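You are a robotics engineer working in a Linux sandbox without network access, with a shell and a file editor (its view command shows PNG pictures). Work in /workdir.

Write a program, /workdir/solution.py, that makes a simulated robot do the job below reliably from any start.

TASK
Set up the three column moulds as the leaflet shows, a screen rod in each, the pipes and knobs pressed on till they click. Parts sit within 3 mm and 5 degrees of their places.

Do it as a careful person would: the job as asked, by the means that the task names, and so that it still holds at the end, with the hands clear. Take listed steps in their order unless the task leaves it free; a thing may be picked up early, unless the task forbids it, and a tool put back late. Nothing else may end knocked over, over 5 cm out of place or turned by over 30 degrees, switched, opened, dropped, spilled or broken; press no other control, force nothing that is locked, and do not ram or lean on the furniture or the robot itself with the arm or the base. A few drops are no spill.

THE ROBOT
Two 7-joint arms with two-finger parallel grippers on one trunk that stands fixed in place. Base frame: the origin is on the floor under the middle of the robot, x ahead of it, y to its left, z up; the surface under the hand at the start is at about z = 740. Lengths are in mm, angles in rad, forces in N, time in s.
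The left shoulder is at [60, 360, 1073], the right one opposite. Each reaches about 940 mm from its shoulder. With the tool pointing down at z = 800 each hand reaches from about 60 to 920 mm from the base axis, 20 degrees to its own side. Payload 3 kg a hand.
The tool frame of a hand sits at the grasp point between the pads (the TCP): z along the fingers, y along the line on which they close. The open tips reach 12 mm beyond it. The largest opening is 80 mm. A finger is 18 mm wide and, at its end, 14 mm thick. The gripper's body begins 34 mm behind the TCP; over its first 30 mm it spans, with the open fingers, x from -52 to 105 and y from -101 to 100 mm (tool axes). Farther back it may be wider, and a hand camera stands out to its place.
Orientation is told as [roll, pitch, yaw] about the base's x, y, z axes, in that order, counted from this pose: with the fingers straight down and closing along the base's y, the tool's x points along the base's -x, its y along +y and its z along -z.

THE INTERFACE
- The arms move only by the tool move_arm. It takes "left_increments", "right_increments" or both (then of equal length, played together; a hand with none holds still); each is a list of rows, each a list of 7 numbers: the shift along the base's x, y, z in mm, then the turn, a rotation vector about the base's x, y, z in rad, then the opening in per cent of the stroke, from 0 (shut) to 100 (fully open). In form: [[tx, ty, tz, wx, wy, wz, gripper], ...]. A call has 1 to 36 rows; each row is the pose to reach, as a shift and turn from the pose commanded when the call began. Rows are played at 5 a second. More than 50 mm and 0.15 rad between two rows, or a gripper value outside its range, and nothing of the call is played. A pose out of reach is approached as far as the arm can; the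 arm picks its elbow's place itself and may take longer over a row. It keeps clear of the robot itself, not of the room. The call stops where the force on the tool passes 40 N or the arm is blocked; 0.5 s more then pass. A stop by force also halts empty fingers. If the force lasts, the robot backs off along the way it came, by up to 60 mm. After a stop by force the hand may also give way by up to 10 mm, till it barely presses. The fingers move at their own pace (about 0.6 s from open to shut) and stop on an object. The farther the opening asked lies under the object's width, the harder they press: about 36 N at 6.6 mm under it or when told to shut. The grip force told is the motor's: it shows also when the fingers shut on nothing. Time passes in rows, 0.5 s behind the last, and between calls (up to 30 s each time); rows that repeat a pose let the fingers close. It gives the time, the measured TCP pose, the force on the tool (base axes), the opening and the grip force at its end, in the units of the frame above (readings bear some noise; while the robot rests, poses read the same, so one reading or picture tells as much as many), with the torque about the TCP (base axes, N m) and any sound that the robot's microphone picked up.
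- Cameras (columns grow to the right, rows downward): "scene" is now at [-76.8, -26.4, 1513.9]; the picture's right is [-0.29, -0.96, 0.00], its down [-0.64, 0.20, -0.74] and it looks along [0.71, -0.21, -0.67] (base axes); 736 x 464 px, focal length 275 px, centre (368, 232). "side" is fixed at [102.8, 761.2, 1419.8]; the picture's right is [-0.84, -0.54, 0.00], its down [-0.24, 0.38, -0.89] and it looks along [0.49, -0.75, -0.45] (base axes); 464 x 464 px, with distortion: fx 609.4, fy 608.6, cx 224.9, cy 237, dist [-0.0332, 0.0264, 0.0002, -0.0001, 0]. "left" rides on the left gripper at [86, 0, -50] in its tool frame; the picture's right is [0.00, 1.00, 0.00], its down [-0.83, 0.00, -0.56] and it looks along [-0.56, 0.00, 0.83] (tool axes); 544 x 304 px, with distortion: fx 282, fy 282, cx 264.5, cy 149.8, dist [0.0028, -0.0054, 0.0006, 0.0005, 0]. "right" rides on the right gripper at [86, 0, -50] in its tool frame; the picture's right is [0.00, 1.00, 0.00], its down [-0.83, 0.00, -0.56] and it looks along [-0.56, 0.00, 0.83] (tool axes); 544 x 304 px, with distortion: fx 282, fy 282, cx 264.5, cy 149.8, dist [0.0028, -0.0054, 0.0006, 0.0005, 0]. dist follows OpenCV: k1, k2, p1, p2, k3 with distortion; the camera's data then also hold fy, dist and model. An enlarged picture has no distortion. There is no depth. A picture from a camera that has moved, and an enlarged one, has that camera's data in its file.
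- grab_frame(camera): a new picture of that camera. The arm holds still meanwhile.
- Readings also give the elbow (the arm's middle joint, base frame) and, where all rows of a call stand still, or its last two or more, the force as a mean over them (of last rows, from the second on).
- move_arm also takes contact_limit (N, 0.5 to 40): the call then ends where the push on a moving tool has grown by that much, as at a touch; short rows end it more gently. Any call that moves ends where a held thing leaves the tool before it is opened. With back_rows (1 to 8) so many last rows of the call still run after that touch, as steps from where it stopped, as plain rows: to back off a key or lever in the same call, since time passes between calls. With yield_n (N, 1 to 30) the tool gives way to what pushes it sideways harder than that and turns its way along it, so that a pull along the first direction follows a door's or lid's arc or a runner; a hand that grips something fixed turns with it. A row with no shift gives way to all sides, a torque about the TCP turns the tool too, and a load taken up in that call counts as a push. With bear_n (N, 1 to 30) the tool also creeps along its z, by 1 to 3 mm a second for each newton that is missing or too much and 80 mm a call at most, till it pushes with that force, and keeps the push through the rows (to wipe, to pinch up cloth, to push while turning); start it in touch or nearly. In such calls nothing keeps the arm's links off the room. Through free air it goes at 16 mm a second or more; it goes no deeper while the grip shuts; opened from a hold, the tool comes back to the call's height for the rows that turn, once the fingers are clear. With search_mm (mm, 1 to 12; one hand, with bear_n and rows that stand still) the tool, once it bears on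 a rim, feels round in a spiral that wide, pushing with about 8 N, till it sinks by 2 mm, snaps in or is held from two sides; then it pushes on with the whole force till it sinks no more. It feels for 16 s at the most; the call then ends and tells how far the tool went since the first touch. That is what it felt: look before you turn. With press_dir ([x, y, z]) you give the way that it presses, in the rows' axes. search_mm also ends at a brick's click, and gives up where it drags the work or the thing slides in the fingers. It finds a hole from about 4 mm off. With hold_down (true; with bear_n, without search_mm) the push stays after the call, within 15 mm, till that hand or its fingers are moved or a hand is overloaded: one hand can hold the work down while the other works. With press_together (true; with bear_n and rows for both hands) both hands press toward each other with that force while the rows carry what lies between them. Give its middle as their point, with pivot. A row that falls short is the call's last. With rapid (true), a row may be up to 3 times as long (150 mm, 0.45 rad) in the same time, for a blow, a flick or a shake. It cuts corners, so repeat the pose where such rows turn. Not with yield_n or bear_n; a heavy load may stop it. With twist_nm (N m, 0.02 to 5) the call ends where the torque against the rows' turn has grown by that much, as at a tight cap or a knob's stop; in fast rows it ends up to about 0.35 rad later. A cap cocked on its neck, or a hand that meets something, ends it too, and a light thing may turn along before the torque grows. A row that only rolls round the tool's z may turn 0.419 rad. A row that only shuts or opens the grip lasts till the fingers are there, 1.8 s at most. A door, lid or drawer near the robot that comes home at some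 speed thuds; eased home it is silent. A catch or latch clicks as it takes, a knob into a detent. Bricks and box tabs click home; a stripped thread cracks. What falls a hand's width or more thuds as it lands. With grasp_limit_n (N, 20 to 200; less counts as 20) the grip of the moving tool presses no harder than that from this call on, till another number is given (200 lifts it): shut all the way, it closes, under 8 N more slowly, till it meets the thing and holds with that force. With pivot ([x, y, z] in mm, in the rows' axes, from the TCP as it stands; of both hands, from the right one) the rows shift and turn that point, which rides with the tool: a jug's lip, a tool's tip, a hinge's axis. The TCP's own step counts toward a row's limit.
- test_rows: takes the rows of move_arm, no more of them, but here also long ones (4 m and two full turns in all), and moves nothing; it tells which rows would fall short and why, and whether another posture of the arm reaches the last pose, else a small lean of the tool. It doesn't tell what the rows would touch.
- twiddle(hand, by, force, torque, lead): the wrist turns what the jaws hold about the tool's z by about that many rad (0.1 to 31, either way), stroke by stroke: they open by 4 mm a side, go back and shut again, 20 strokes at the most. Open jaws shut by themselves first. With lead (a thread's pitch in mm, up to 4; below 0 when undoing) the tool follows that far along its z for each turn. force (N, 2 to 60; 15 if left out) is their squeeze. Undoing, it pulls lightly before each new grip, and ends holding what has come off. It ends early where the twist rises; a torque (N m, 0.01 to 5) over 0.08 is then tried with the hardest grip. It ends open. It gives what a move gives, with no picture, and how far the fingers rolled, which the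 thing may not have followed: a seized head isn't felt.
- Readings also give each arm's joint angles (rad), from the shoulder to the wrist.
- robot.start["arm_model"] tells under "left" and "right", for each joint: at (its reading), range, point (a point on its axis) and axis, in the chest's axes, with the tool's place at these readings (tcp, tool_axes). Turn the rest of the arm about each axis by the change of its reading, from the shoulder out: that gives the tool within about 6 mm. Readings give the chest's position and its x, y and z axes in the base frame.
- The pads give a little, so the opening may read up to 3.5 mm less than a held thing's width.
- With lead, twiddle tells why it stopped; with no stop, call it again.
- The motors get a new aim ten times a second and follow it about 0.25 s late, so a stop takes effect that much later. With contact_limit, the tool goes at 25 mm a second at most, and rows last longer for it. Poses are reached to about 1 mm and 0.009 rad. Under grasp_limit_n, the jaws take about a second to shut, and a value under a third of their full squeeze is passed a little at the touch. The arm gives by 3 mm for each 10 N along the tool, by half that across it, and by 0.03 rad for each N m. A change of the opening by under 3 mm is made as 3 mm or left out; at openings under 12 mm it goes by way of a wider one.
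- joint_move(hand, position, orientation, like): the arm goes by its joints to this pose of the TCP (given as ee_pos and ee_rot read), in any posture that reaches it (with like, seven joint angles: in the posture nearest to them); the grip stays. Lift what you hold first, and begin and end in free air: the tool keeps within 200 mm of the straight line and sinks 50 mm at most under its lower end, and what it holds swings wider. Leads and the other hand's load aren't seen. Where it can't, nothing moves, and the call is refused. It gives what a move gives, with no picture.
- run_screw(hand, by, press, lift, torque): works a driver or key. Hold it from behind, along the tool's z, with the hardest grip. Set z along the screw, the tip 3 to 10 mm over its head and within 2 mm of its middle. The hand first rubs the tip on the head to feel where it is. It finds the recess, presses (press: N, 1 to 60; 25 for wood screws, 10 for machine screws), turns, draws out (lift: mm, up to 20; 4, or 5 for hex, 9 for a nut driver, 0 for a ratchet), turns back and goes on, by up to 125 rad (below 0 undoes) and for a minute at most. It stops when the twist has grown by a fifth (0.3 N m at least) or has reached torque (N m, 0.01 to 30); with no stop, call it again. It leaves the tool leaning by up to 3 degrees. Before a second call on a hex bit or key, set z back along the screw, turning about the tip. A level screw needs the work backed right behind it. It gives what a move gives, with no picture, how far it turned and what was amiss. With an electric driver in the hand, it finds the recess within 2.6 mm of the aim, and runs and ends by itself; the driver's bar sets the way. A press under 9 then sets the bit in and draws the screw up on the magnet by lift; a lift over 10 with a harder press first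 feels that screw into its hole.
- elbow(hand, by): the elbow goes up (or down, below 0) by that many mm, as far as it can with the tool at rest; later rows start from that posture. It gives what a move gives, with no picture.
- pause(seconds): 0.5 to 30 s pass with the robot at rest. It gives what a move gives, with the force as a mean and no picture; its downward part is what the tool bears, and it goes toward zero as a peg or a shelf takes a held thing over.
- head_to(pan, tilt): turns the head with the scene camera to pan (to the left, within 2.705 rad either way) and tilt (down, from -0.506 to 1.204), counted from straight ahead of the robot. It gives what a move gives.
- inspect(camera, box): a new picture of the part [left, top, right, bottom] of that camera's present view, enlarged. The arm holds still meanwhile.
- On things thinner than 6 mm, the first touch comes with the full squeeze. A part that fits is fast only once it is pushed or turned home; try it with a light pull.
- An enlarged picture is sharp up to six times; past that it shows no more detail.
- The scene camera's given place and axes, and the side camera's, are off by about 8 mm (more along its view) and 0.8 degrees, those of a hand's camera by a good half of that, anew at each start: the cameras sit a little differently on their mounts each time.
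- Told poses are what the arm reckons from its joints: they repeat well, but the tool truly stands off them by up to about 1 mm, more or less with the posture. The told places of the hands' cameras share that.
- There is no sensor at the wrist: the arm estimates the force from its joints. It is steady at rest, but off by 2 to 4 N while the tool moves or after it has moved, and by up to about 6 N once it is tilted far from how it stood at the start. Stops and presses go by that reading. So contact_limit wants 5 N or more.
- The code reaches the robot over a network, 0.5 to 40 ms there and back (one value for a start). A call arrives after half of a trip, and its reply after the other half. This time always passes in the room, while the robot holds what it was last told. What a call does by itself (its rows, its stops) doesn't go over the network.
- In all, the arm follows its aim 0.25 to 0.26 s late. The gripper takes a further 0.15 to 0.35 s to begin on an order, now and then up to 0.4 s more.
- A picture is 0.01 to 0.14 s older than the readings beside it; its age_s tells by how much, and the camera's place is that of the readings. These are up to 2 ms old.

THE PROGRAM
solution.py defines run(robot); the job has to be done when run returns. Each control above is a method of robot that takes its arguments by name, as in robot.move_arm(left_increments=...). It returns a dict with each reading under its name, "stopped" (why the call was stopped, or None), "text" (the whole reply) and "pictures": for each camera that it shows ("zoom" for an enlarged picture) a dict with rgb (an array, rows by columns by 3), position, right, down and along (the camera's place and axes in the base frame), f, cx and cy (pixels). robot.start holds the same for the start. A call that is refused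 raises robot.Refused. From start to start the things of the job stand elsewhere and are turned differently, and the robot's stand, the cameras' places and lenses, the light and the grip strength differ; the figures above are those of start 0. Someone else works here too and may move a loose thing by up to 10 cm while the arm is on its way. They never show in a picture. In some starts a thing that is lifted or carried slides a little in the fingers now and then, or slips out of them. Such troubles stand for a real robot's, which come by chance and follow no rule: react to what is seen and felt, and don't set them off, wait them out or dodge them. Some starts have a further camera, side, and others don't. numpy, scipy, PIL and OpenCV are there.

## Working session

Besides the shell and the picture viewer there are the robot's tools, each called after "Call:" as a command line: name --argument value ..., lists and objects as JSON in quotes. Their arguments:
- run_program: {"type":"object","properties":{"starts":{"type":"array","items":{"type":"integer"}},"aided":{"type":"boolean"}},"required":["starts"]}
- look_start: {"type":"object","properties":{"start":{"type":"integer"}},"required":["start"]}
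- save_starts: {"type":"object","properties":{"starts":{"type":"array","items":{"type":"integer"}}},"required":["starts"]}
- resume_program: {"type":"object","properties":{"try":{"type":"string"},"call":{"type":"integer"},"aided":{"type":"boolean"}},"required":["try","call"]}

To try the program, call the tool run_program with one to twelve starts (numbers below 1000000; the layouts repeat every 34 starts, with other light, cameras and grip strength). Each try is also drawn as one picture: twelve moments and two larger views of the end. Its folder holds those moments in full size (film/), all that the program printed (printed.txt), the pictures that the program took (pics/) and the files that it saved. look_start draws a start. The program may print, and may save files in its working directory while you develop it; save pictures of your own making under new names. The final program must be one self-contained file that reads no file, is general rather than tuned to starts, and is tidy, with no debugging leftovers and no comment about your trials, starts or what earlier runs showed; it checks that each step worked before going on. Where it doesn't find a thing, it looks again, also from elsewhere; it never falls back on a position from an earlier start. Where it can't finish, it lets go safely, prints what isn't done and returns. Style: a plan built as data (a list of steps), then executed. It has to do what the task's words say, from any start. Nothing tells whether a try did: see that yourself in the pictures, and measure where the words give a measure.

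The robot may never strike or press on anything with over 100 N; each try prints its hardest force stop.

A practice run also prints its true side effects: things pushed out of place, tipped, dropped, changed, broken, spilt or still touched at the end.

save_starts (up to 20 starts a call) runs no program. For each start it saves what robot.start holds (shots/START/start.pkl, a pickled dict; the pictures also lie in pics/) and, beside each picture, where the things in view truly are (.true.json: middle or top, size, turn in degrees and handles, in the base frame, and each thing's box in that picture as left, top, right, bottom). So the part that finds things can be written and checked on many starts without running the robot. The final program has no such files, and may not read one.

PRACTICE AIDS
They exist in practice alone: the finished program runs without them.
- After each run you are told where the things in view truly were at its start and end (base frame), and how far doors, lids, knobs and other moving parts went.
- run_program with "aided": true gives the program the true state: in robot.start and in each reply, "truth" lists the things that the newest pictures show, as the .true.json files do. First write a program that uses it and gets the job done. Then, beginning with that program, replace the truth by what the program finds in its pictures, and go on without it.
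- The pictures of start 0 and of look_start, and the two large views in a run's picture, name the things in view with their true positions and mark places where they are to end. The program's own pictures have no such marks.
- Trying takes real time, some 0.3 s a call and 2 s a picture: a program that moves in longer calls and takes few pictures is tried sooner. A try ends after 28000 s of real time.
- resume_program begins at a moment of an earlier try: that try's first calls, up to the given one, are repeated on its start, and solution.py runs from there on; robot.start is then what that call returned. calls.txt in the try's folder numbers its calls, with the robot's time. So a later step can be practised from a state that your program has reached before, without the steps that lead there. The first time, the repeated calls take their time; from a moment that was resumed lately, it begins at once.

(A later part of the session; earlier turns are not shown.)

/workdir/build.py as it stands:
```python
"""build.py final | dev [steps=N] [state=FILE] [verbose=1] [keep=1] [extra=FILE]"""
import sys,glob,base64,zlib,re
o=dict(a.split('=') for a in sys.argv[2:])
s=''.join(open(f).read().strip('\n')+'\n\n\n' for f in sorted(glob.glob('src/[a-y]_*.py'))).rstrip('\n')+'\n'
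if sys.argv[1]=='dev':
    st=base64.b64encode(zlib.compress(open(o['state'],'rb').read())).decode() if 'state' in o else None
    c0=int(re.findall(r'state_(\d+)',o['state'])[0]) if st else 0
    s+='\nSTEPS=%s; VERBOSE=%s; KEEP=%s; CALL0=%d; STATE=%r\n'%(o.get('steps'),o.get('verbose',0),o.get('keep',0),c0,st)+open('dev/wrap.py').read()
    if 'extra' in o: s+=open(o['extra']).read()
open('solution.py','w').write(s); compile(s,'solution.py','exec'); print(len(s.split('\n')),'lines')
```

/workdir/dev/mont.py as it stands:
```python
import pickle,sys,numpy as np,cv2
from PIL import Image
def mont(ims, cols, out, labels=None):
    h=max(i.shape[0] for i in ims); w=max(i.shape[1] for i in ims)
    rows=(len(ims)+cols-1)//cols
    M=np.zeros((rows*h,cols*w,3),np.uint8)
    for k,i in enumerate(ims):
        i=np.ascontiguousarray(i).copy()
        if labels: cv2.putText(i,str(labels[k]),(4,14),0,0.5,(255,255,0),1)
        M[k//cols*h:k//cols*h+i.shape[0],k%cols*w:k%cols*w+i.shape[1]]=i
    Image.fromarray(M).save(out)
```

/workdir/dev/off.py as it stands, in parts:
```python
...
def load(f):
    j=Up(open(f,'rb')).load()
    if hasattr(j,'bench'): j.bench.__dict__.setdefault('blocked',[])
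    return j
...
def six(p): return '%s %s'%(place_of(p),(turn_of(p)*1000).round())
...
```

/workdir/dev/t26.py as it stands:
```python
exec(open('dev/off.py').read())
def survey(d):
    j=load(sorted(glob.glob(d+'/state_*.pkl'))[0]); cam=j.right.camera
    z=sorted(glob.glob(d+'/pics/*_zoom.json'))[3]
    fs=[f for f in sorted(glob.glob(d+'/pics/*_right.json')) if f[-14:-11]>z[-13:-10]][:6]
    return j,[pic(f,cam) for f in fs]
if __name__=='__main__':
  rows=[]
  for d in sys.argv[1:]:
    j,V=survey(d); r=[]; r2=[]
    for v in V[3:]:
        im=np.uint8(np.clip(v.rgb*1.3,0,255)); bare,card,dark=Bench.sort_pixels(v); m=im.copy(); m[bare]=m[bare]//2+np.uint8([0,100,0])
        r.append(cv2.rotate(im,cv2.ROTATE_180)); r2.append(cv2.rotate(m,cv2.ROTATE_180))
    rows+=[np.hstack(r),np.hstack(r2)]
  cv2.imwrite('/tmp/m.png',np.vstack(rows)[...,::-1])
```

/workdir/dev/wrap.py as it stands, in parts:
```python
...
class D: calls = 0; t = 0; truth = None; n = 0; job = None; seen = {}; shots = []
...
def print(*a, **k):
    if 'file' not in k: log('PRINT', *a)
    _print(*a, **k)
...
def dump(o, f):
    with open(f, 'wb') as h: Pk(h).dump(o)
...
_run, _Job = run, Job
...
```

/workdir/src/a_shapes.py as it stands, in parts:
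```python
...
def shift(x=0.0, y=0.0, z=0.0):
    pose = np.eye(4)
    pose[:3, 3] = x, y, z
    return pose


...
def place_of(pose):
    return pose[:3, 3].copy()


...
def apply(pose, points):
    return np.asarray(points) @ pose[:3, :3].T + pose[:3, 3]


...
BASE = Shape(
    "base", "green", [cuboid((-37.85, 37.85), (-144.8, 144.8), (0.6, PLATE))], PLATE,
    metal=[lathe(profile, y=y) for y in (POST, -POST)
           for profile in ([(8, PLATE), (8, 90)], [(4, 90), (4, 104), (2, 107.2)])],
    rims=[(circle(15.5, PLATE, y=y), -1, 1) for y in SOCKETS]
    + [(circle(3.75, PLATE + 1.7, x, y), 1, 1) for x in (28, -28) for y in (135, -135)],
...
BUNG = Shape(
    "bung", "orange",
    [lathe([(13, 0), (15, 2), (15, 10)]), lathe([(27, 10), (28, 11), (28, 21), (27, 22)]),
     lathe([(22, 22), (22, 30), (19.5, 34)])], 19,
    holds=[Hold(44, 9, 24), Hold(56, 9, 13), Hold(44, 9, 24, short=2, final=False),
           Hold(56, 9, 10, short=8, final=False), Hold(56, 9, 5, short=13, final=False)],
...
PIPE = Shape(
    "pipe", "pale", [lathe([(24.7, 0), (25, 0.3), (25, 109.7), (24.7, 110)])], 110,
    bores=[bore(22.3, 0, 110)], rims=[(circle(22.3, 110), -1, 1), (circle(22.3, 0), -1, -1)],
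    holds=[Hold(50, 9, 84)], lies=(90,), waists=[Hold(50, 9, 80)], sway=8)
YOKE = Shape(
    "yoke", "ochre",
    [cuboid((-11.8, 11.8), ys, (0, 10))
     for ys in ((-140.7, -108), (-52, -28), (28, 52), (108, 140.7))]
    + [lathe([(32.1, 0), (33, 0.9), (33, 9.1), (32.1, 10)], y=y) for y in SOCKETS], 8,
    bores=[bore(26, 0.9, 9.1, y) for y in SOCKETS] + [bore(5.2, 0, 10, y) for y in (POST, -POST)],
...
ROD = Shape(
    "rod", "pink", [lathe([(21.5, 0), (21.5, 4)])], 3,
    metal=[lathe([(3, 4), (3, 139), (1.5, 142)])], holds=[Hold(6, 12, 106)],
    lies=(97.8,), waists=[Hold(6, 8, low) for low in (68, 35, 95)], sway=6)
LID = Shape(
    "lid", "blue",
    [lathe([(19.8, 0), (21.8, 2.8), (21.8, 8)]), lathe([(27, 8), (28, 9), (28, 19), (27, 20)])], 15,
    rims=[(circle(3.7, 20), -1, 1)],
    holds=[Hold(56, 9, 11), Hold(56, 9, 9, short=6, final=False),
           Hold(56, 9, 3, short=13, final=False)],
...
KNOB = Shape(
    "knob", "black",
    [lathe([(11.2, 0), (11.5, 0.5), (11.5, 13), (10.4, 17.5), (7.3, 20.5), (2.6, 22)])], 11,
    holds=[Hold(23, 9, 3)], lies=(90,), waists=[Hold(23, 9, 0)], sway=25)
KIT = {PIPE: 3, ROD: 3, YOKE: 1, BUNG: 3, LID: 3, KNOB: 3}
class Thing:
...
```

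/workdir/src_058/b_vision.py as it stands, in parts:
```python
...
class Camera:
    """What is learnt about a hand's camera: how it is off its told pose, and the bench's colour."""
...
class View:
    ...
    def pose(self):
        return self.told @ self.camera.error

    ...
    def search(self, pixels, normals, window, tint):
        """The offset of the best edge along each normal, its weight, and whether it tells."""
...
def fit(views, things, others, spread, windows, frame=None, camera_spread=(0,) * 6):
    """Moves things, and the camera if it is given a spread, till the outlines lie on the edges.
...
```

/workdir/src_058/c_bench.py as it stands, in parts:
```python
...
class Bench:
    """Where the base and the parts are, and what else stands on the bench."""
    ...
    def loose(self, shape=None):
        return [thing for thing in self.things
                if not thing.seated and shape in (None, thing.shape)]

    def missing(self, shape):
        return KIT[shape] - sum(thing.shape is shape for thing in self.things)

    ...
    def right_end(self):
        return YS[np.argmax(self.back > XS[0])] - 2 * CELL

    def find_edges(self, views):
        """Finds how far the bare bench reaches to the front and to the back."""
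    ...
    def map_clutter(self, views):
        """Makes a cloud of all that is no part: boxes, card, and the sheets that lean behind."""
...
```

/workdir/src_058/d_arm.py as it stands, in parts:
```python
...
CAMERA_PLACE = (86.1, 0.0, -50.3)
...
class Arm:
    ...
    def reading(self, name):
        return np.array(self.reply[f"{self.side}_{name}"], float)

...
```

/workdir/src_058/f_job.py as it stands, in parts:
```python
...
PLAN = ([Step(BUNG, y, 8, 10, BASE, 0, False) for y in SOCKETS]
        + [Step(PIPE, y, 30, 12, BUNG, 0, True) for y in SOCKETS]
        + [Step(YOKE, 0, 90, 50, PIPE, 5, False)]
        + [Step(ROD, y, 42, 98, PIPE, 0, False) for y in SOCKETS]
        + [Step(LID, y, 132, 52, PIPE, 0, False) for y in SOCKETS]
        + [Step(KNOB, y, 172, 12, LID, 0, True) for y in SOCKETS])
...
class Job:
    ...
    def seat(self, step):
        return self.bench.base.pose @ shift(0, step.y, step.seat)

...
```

```bash
cd /workdir; cat > dev/t50.py <<'E'
exec(open('dev/off.py').read())
d='runs/064_start346/'; j=load('runs/057_start312/state_0302.pkl'); cam=j.right.camera=Camera()
old=j.right.bias.copy()
p=json.load(open(d+'pics/000_right.json'))
print('bias old',old)
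V0=pic(d+'pics/005_right.json',cam)
close=[pic(f,cam) for f in sorted(glob.glob(d+'pics/*_zoom.json'))[:4]]
V=[pic(d+'pics/%03d_right.json'%k,cam) for k in (17,20,22,24,27,29)]
base=Thing(BASE,shift(824.5,-310,740))
fit(close, [base], [], (10, 10, 0, 0, 0, 0.05), (12, 10, 8, 6, 4), camera_spread=(8, 8, 8, 0, 0, 0))
fit(close + V, [base], [], (3, 3, 0, 0, 0, 0.02), (4, 3, 2, 1, 0.7, 0.5, 0.5), camera_spread=(4, 4, 4, 0.01, 0.01, 0.01))
b=j.bench=Bench(base); b.search(V,0.7); b.find_edges(V); j.right.wall=b.right_end(); b.search(V,0.5); b.map_clutter(V)
print(six(base.pose),six(cam.error),[k.name for k in KIT if b.missing(k)])
print([(t.shape.name,place_of(t.pose)[:2].round()) for t in b.loose()])
b.things=[t for t in b.things if t.shape not in (BUNG,PIPE,YOKE,ROD,LID)]; j.placed={}
for st in PLAN[:12]:
    t=Thing(st.shape,j.seat(st)); t.seated=True; b.things.append(t); j.placed[st]=t
j.focus=shift(850,-650,850); j.origin=shift(*place_of(base.pose))
class Pk(pickle.Pickler):
    def persistent_id(s,o):
        if isinstance(o,Shape): return o.name
        if o is ROB: return 'robot'
        if o is Job: return 'class _Job'
        if isinstance(o,type) and globals().get(o.__name__) is o and o.__module__==Job.__module__: return 'class '+o.__name__
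class R: pass
ROB=R()
for a in j.arms: a.robot=ROB
import os; os.makedirs('/tmp/st',exist_ok=True)
with open('/tmp/st/state_0305.pkl','wb') as h: Pk(h).dump(j)
E
python dev/t50.py
cat > /tmp/x346.py <<'E'

_perform0 = _Job.perform
def _first(s, step):
    if not getattr(D, 'fixed', 0):
        D.fixed = 1
        for a in s.arms:
            a.robot; a.reply = a.robot.pause(seconds=0.5)
            pic = a.robot.grab_frame(camera=a.side)['pictures'][a.side]; a.wide = pic
            a.bias = np.zeros(3); a.bias = pic['position'] - apply(a.pose(), CAMERA_PLACE)
            a.aim = a.pose(); a.opening = float(a.reading('gripper_width')); a.load = None
    return _perform0(s, step)
_Job.perform = _first
E
python build.py dev state=/tmp/st/state_0305.pkl extra=/tmp/x346.py
```

```text
bias old [ 0.  -0.4  0.6]
[ 825.79 -310.78  740.  ] [ 0.  0. -2.] [  4.87  -0.1  -10.3 ] [-6. -3.  6.] []
[('pipe', array([ 728., -112.])), ('pipe', array([651., -75.])), ('pipe', array([ 861., -114.])), ('rod', array([ 816., -490.])), ('rod', array([ 738., -537.])), ('rod', array([ 637., -464.])), ('yoke', array([ 715., -340.])), ('bung', array([747.,   3.])), ('bung', array([615.,   9.])), ('bung', array([868., -15.])), ('lid', array([ 634., -588.])), ('lid', array([ 814., -652.])), ('lid', array([ 659., -674.])), ('knob', array([ 631., -294.])), ('knob', array([ 644., -234.])), ('knob', array([ 602., -347.]))]
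2034 lines
```

Call:
resume_program --try "064_start346" --call 305 --aided true

```text
start 346: the program ran to its end; ended at 649 s after 106 calls; force stops 0; side effects: none; picture: runs/066_start346/film.png
truly, at the start (base frame, mm): foot bung middle [614.0, 10.0, 757.0], turned -59.0 degrees; flower screen rod middle [637.0, -464.0, 811.0], turned -85.0 degrees; guide lid middle [659.0, -673.0, 750.0], turned -91.0 degrees; foot bung middle [745.0, 3.0, 757.0], turned -105.0 degrees; flower screen rod middle [737.0, -536.0, 811.0], turned -90.0 degrees; guide lid middle [634.0, -588.0, 750.0], turned -83.0 degrees; foot bung middle [866.0, -14.0, 757.0], turned -69.0 degrees; flower screen rod middle [815.0, -489.0, 811.0], turned -116.0 degrees; guide lid middle [814.0, -651.0, 750.0], turned -90.0 degrees; pipe yoke middle [714.0, -339.0, 745.0], turned -87.0 degrees; mould pipe middle [650.0, -75.0, 795.0], turned 9.0 degrees; pull knob middle [643.0, -233.0, 751.0], turned 32.0 degrees; mould pipe middle [727.0, -111.0, 795.0], turned 2.0 degrees; pull knob middle [630.0, -293.0, 751.0], turned 20.0 degrees; mould pipe middle [860.0, -113.0, 795.0], turned 27.0 degrees; pull knob middle [602.0, -347.0, 751.0], turned -5.0 degrees
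truly, at the end (base frame, mm): foot bung middle [826.0, -230.0, 765.0], turned 0.0 degrees; flower screen rod middle [824.0, -309.0, 853.0], turned -70.0 degrees; guide lid middle [824.0, -309.0, 882.0], turned -15.0 degrees; foot bung middle [824.0, -309.0, 765.0], turned 141.0 degrees; flower screen rod middle [826.0, -229.0, 853.0], turned -71.0 degrees; guide lid middle [826.0, -229.0, 882.0], turned -115.0 degrees; foot bung middle [825.0, -389.0, 765.0], turned -137.0 degrees; flower screen rod middle [825.0, -389.0, 853.0], turned 169.0 degrees; guide lid middle [825.0, -389.0, 882.0], turned -138.0 degrees; pipe yoke middle [825.0, -310.0, 835.0], turned -90.0 degrees; mould pipe middle [824.0, -309.0, 825.0], turned 40.0 degrees; pull knob middle [824.0, -309.0, 923.0], turned 1.0 degrees; mould pipe middle [826.0, -230.0, 825.0], turned 46.0 degrees; pull knob middle [825.0, -389.0, 923.0], turned 13.0 degrees; mould pipe middle [825.0, -389.0, 825.0], turned 42.0 degrees; pull knob middle [826.0, -229.0, 923.0], turned -27.0 degrees
END placed 16 real 221 s cpu 7
```

```bash
cd /workdir; head -50 runs/066_start346/log.txt | cut -c1-260; ls runs/066_start346
```

```text
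 309   507 == STEP 12 lid -80.0
 309   507    missing ['lid'] focus [ 850. -650.  850.]
 311   509    suspects lid ['[ 900.26 -686.07  750.  ] 180 (1.00 0.85)'] cpu 0
 317   517    identify lid True [ 894.46 -683.37  750.  ] tilt 0 head 0 rate 0.95 3 true[894.0, -682.0, 750.0] tilt 0 d=[ 0.46 -1.37  0.  ] cpu 1
 317   517    still missing [] adopted 0
 317   517 fetch right lid [ 894.46 -683.37] lean 0.67 hold 56 13 [ 816. -664.] cost 145
 319   524    sight [ 0.77 -0.5 ] 1.00 0.76 true[894.0, -682.0, 750.0] tilt 0 d=[ 1.23 -1.87  0.  ]
 321   526    sight [0.33 0.21] 1.00 1.00 true[894.0, -682.0, 750.0] tilt 0 d=[ 1.56 -1.66  0.  ]
 323   529    lower True F [-0.8  0.8 -1. ] tcp [ 884.32 -677.01  757.86] w 73.5
 324   531    held [-0.06  0.03  0.17] [ 2.  1. -5.] w 53.9 grip 44.4 q [-0.43  1.53  0.16  0.6  -0.51  0.37 -2.69] bend 0.33
 326   537    inhand [-0.22  0.23  0.24] [-4. -2. -2.] 0.71 0.94 true[815.0, -662.0, 792.0] tilt 0 d=[ 0.57 -1.75  0.25]
 328   539    lower True F [-0.3  0.9  0.8] tcp [ 813.32 -651.81  758.06] w 53.9
 328   539    let go F [-0.3  0.9  0.8] tcp [ 813.32 -651.81  758.06] w 53.9 bend 0.43 q [-0.14  1.2  -0.27  1.12 -0.62  0.61 -1.55]
 330   543 fetch right lid [ 816. -664.] lean 0.32 hold 56 0.0 final cost 33
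 332   548    sight [-0.04  0.82] 0.95 1.00 true[816.0, -662.0, 750.0] tilt 0 d=[-0.04 -1.18  0.  ]
 334   550    sight [ 0.06 -0.23] 1.00 0.98 true[816.0, -662.0, 750.0] tilt 0 d=[ 0.03 -1.42  0.  ]
 336   553    lower True F [-0.2  0.7 -0.7] tcp [ 815.82 -664.11  765.26] w 73.8
 337   556    held [0.11 0.05 0.  ] [2. 5. 0.] w 54.2 grip 43.9 q [-0.23  1.17 -0.22  1.13  0.27  0.54  0.01] bend 0.53
 339   559    inhand [-0.05 -0.51 -0.03] [ 1.  0. -0.] 0.74 0.98 true[825.0, -389.0, 960.0] tilt 0 d=[ 1.1  -2.01 -0.73]
 339   559    aim [ 0.02  0.29 -0.01] ['0.41 0.98']
 343   564    lined F [-0.5  1.6 -0.7] foot [ 0.78 -0.2  55.08] tilt 3 w 54.2
 344   566    lower True F [ 0.1 -1.   2.1] foot [ 0.82 -0.8  -0.22] tilt 3 w 54.2
 344   566    let go F [ 0.1 -1.   2.1] foot [ 0.82 -0.8  -0.22] tilt 3 w 54.2 bend 0.64 q [ 0.3   0.8  -0.39  1.49  0.12  0.64  0.63]
 347   569    seat [ 0.05 -0.11 -0.14] [ 1. -0. -0.] 0.77 0.95 true[825.0, -389.0, 882.0] tilt 0 d=[ 0.72 -1.9  -0.14]
 347   569 == STEP 13 knob 80.0
 347   569 fetch right knob [ 602.42 -347.06] lean 0.00 hold 23 0.0 final cost 7
 349   573    sight [-0.09 -0.23] 0.97 0.93 true[602.0, -347.0, 751.0] tilt 0 d=[ 0.33 -0.29  0.  ]
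 351   575    sight [0.2  0.29] 0.83 0.98 true[602.0, -347.0, 751.0] tilt 0 d=[ 0.53 -0.    0.  ]
 353   578    lower True F [ 0.  -0.8  0.1] tcp [ 602.52 -346.71  755.16] w 41.2
 354   580    held [0.14 0.   0.06] [-0.  3. -3.] w 21.7 grip 44.7 q [ 0.09  0.58 -0.06  2.2   0.1   0.35 -0.57] bend 0.36
 356   584    inhand [-0.38 -0.53  0.67] [-1.  8.  0.] 0.38 0.97 true[825.0, -230.0, 964.0] tilt 0 d=[ 0.98 -1.16  0.47]
 356   584    aim [ 0.39 -0.64 -0.15] ['0.81 1.00']
 360   588    lined F [-0.3 -0.8 -0.2] foot [ 0.22 -0.23 15.71] tilt 1 w 21.7
 361   590    lower True F [-0.3 -0.4  6. ] foot [0.55 0.18 1.81] tilt 3 w 21.7
 363   591       !  ['heard: snap']
 364   592    press [11, 16, 5] True F [ 0.2 -0.6  4.6] foot [0.12 0.   0.61] tilt 2 w 21.7
 365   593    let go F [ 0.1 -0.6  4.6] foot [ 0.12 -0.03  0.61] tilt 1 w 21.7 bend 1.17 q [ 0.23  0.91 -0.11  1.05  0.1   1.17  0.  ]
 368   596    seat [0.66 0.14 0.21] [ 4. -0.  0.] 0.94 0.95 true[826.0, -229.0, 923.0] tilt 0 d=[ 0.58 -1.68  0.21]
 368   596 == STEP 14 knob 0.0
 368   596 fetch right knob [ 643.87 -233.5 ] lean 0.00 hold 23 0.0 final cost 8
 370   598    sight [-0.01 -0.49] 0.91 0.97 true[643.0, -233.0, 751.0] tilt 0 d=[ 0.86 -0.99  0.  ]
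 372   600    sight [0.05 0.3 ] 0.73 1.00 true[643.0, -233.0, 751.0] tilt 0 d=[ 0.91 -0.69  0.  ]
 374   604    lower True F [-0.5 -0.6  0. ] tcp [ 643.92 -234.41  754.76] w 40.9
 375   605    held [ 0.05 -0.03 -0.04] [-2. -0. -0.] w 22.0 grip 43.5 q [ 0.24  0.68 -0.03  2.    0.04  0.47 -0.49] bend 0.47
 377   609    inhand [-0.48 -0.05  0.39] [-0.  1. -0.] 0.41 1.00 true[825.0, -310.0, 964.0] tilt 0 d=[ 0.89 -1.2  -0.31]
 377   609    aim [-1.53  0.64 -0.27] ['0.81 0.95']
 381   613    lined F [-1.2 -0.2 -0.4] foot [-0.31  0.1  14.26] tilt 4 w 22.0
 382   615    lower True F [-0.6  0.   4.9] foot [0.21 0.3  1.56] tilt 5 w 22.0
 384   616       !  ['heard: snap']
 385   617    press [10, 15, 4] True F [0.4 0.1 3.7] foot [0.01 0.   0.46] tilt 5 w 22.0
calls.txt
film
film.png
log.txt
pics
printed.txt
solution.py
state_0309.pkl
state_0347.pkl
state_0368.pkl
state_0389.pkl
v0311_susp.jpg
v0317_ident.jpg
v0319_sight.jpg
v0332_sight.jpg
v0339_aim.jpg
v0347_seat.jpg
v0349_sight.jpg
v0356_aim.jpg
v0368_seat.jpg
v0370_sight.jpg
v0377_aim.jpg
v0389_seat.jpg
v0398_aim.jpg
v0410_seat.jpg
```

```bash
cd /workdir; cat dev/t42.py | head -30; (time timeout 550 python dev/t42.py $(cat /tmp/list)) 2>&1 | tail -30; python build.py final; awk 'length>100' solution.py; python -m pyflakes solution.py 2>&1 | head; diff final_058.py solution.py; cp solution.py final_067.py; md5sum solution.py
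```

```text
exec(open('dev/t26.py').read().split("if __name__")[0])
from multiprocessing import Pool
def one(d):
    j,V=survey(d); old=j.bench; b=j.bench=Bench(old.base); b.things=old.things; b.find_edges(V); b.map_clutter(V)
    out=''; t0=time.time(); bends=[]
    for step in PLAN:
        seat=shift(z=step.drop)@j.seat(step)
        for _ in range(6):
            leg=Planner(b,j.arms).next_leg(step.shape,seat)
            if leg is None: out+=' tight'; leg=Planner(b,j.arms,True).next_leg(step.shape,seat)
            if leg is None: return d+out+' NONE '+step.shape.name
            bends+=[leg.arm.bend(p@leg.grip) for p in (leg.source,leg.goal)]
            gap=leg.arm.clearance(leg.source@leg.grip,opening_of(leg.hold),b.cloud([leg.thing]))
            if gap<6: out+=' (gap %.1f %s)'%(gap,leg.thing.shape.name)
            leg.thing.pose=leg.goal
            if leg.final: leg.thing.seated=True; break
            out+=' '+leg.arm.side[0]+':'+leg.thing.shape.name
        else: return d+out+' LOOP'
    return '%s L%d %.0fs minbend %.2f %s'%(d[5:],int(d.split('start')[1])%34,time.time()-t0,min(bends),out)
if __name__=='__main__':
  with Pool(2) as p: print('\n'.join(p.map(one,sys.argv[1:])))
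042_start173 L3 20s minbend 0.35  (gap 5.3 bung) l:bung r:yoke
031_start72 L4 16s minbend 0.35  l:bung r:yoke
027_start73 L5 16s minbend 0.35  r:pipe r:yoke
042_start176 L6 34s minbend 0.30  (gap 3.5 bung) l:bung r:yoke
031_start75 L7 29s minbend 0.36  r:pipe r:yoke
041_start110 L8 16s minbend 0.37  (gap 3.6 bung) r:yoke
031_start77 L9 35s minbend 0.33  l:bung l:bung r:yoke
031_start78 L10 12s minbend 0.35  l:bung r:yoke
044_start249 L11 13s minbend 0.35  l:bung r:yoke
027_start46 L12 18s minbend 0.31  (gap 5.8 bung) r:pipe (gap 5.2 bung) r:yoke
042_start149 L13 15s minbend 0.35  (gap 3.9 bung) r:yoke
027_start82 L14 12s minbend 0.26  l:bung r:yoke
runs/031_start83 l:bung r:yoke tight NONE knob
031_start84 L16 17s minbend 0.35  r:pipe l:bung r:yoke
031_start85 L17 14s minbend 0.36  l:bung r:yoke
042_start222 L18 9s minbend 0.35  r:yoke
031_start87 L19 16s minbend 0.37  r:pipe l:bung r:yoke
041_start227 L23 29s minbend 0.31  r:pipe l:bung r:yoke
042_start194 L24 14s minbend 0.34  l:bung r:yoke
041_start229 L25 18s minbend 0.34  r:yoke r:lid
041_start26 L26 27s minbend 0.32  (gap 3.9 bung) r:pipe r:pipe r:yoke
041_start27 L27 11s minbend 0.34  r:yoke
042_start198 L28 13s minbend 0.34  (gap 5.7 bung) l:bung r:yoke
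042_start165 L29 15s minbend 0.34  (gap 4.8 bung) l:bung r:yoke
044_start32 L32 15s minbend 0.37  r:pipe r:yoke
044_start33 L33 14s minbend 0.34  r:pipe r:yoke

real	4m31.951s
user	8m49.787s
sys	0m0.755s
1825 lines
python3.13: No module named pyflakes
174c174
<            Hold(56, 9, 10, short=8, final=False)],
---
>            Hold(56, 9, 10, short=8, final=False), Hold(56, 9, 5, short=13, final=False)],
196c196,198
<     rims=[(circle(3.7, 20), -1, 1)], holds=[Hold(56, 9, 11)],
---
>     rims=[(circle(3.7, 20), -1, 1)],
>     holds=[Hold(56, 9, 11), Hold(56, 9, 9, short=6, final=False),
>            Hold(56, 9, 3, short=13, final=False)],
5a8b52366014aa072957feee048df73b  solution.py
```

```bash
cd /workdir; cat dev/t26.py | head -20; head -3 runs/031_start83/log.txt | cut -c1-400; python - <<'E'
exec(open('dev/t26.py').read().split("if __name__")[0])
j,V=survey('runs/031_start83')
print(Counter(t.shape.name for t in j.bench.things)); print([place_of(t.pose).round() for t in j.bench.loose(KNOB)])
E
```

```text
exec(open('dev/off.py').read())
def survey(d):
    j=load(sorted(glob.glob(d+'/state_*.pkl'))[0]); cam=j.right.camera
    z=sorted(glob.glob(d+'/pics/*_zoom.json'))[3]
    fs=[f for f in sorted(glob.glob(d+'/pics/*_right.json')) if f[-14:-11]>z[-13:-10]][:6]
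    return j,[pic(f,cam) for f in fs]
if __name__=='__main__':
  rows=[]
  for d in sys.argv[1:]:
    j,V=survey(d); r=[]; r2=[]
    for v in V[3:]:
        im=np.uint8(np.clip(v.rgb*1.3,0,255)); bare,card,dark=Bench.sort_pixels(v); m=im.copy(); m[bare]=m[bare]//2+np.uint8([0,100,0])
        r.append(cv2.rotate(im,cv2.ROTATE_180)); r2.append(cv2.rotate(m,cv2.ROTATE_180))
    rows+=[np.hstack(r),np.hstack(r2)]
  cv2.imwrite('/tmp/m.png',np.vstack(rows)[...,::-1])
  23    28 survey cpu 10 base [ 825.66 -309.87  740.  ] [ 0.  0. -0.] cam [-0.92 -0.19  7.69] [ 1. -4. -5.] missing []
  23    28 p[ 618.1 -190.2] p[ 718.1 -118.9] r[ 810.  -510.2] r[ 734.7 -490.9] r[ 643.7 -504.6] y[ 743.  -311.5] b[841.9  18.1] b[744.5  -5.9] b[614.3   1.8] l[ 829.2 -623.2] l[ 634.1 -590.6] l[ 724.  -646.1] k[ 646.1 -260.6] k[ 594.9 -313.5] p[869.6 -89.8] k[841.8 151.4]
  23    28 == STEP 0 bung 80.0
Counter({'pipe': 3, 'rod': 3, 'bung': 3, 'lid': 3, 'knob': 3, 'base': 1, 'yoke': 1})
[array([ 646., -261.,  740.]), array([ 595., -313.,  740.]), array([842., 151., 740.])]
```

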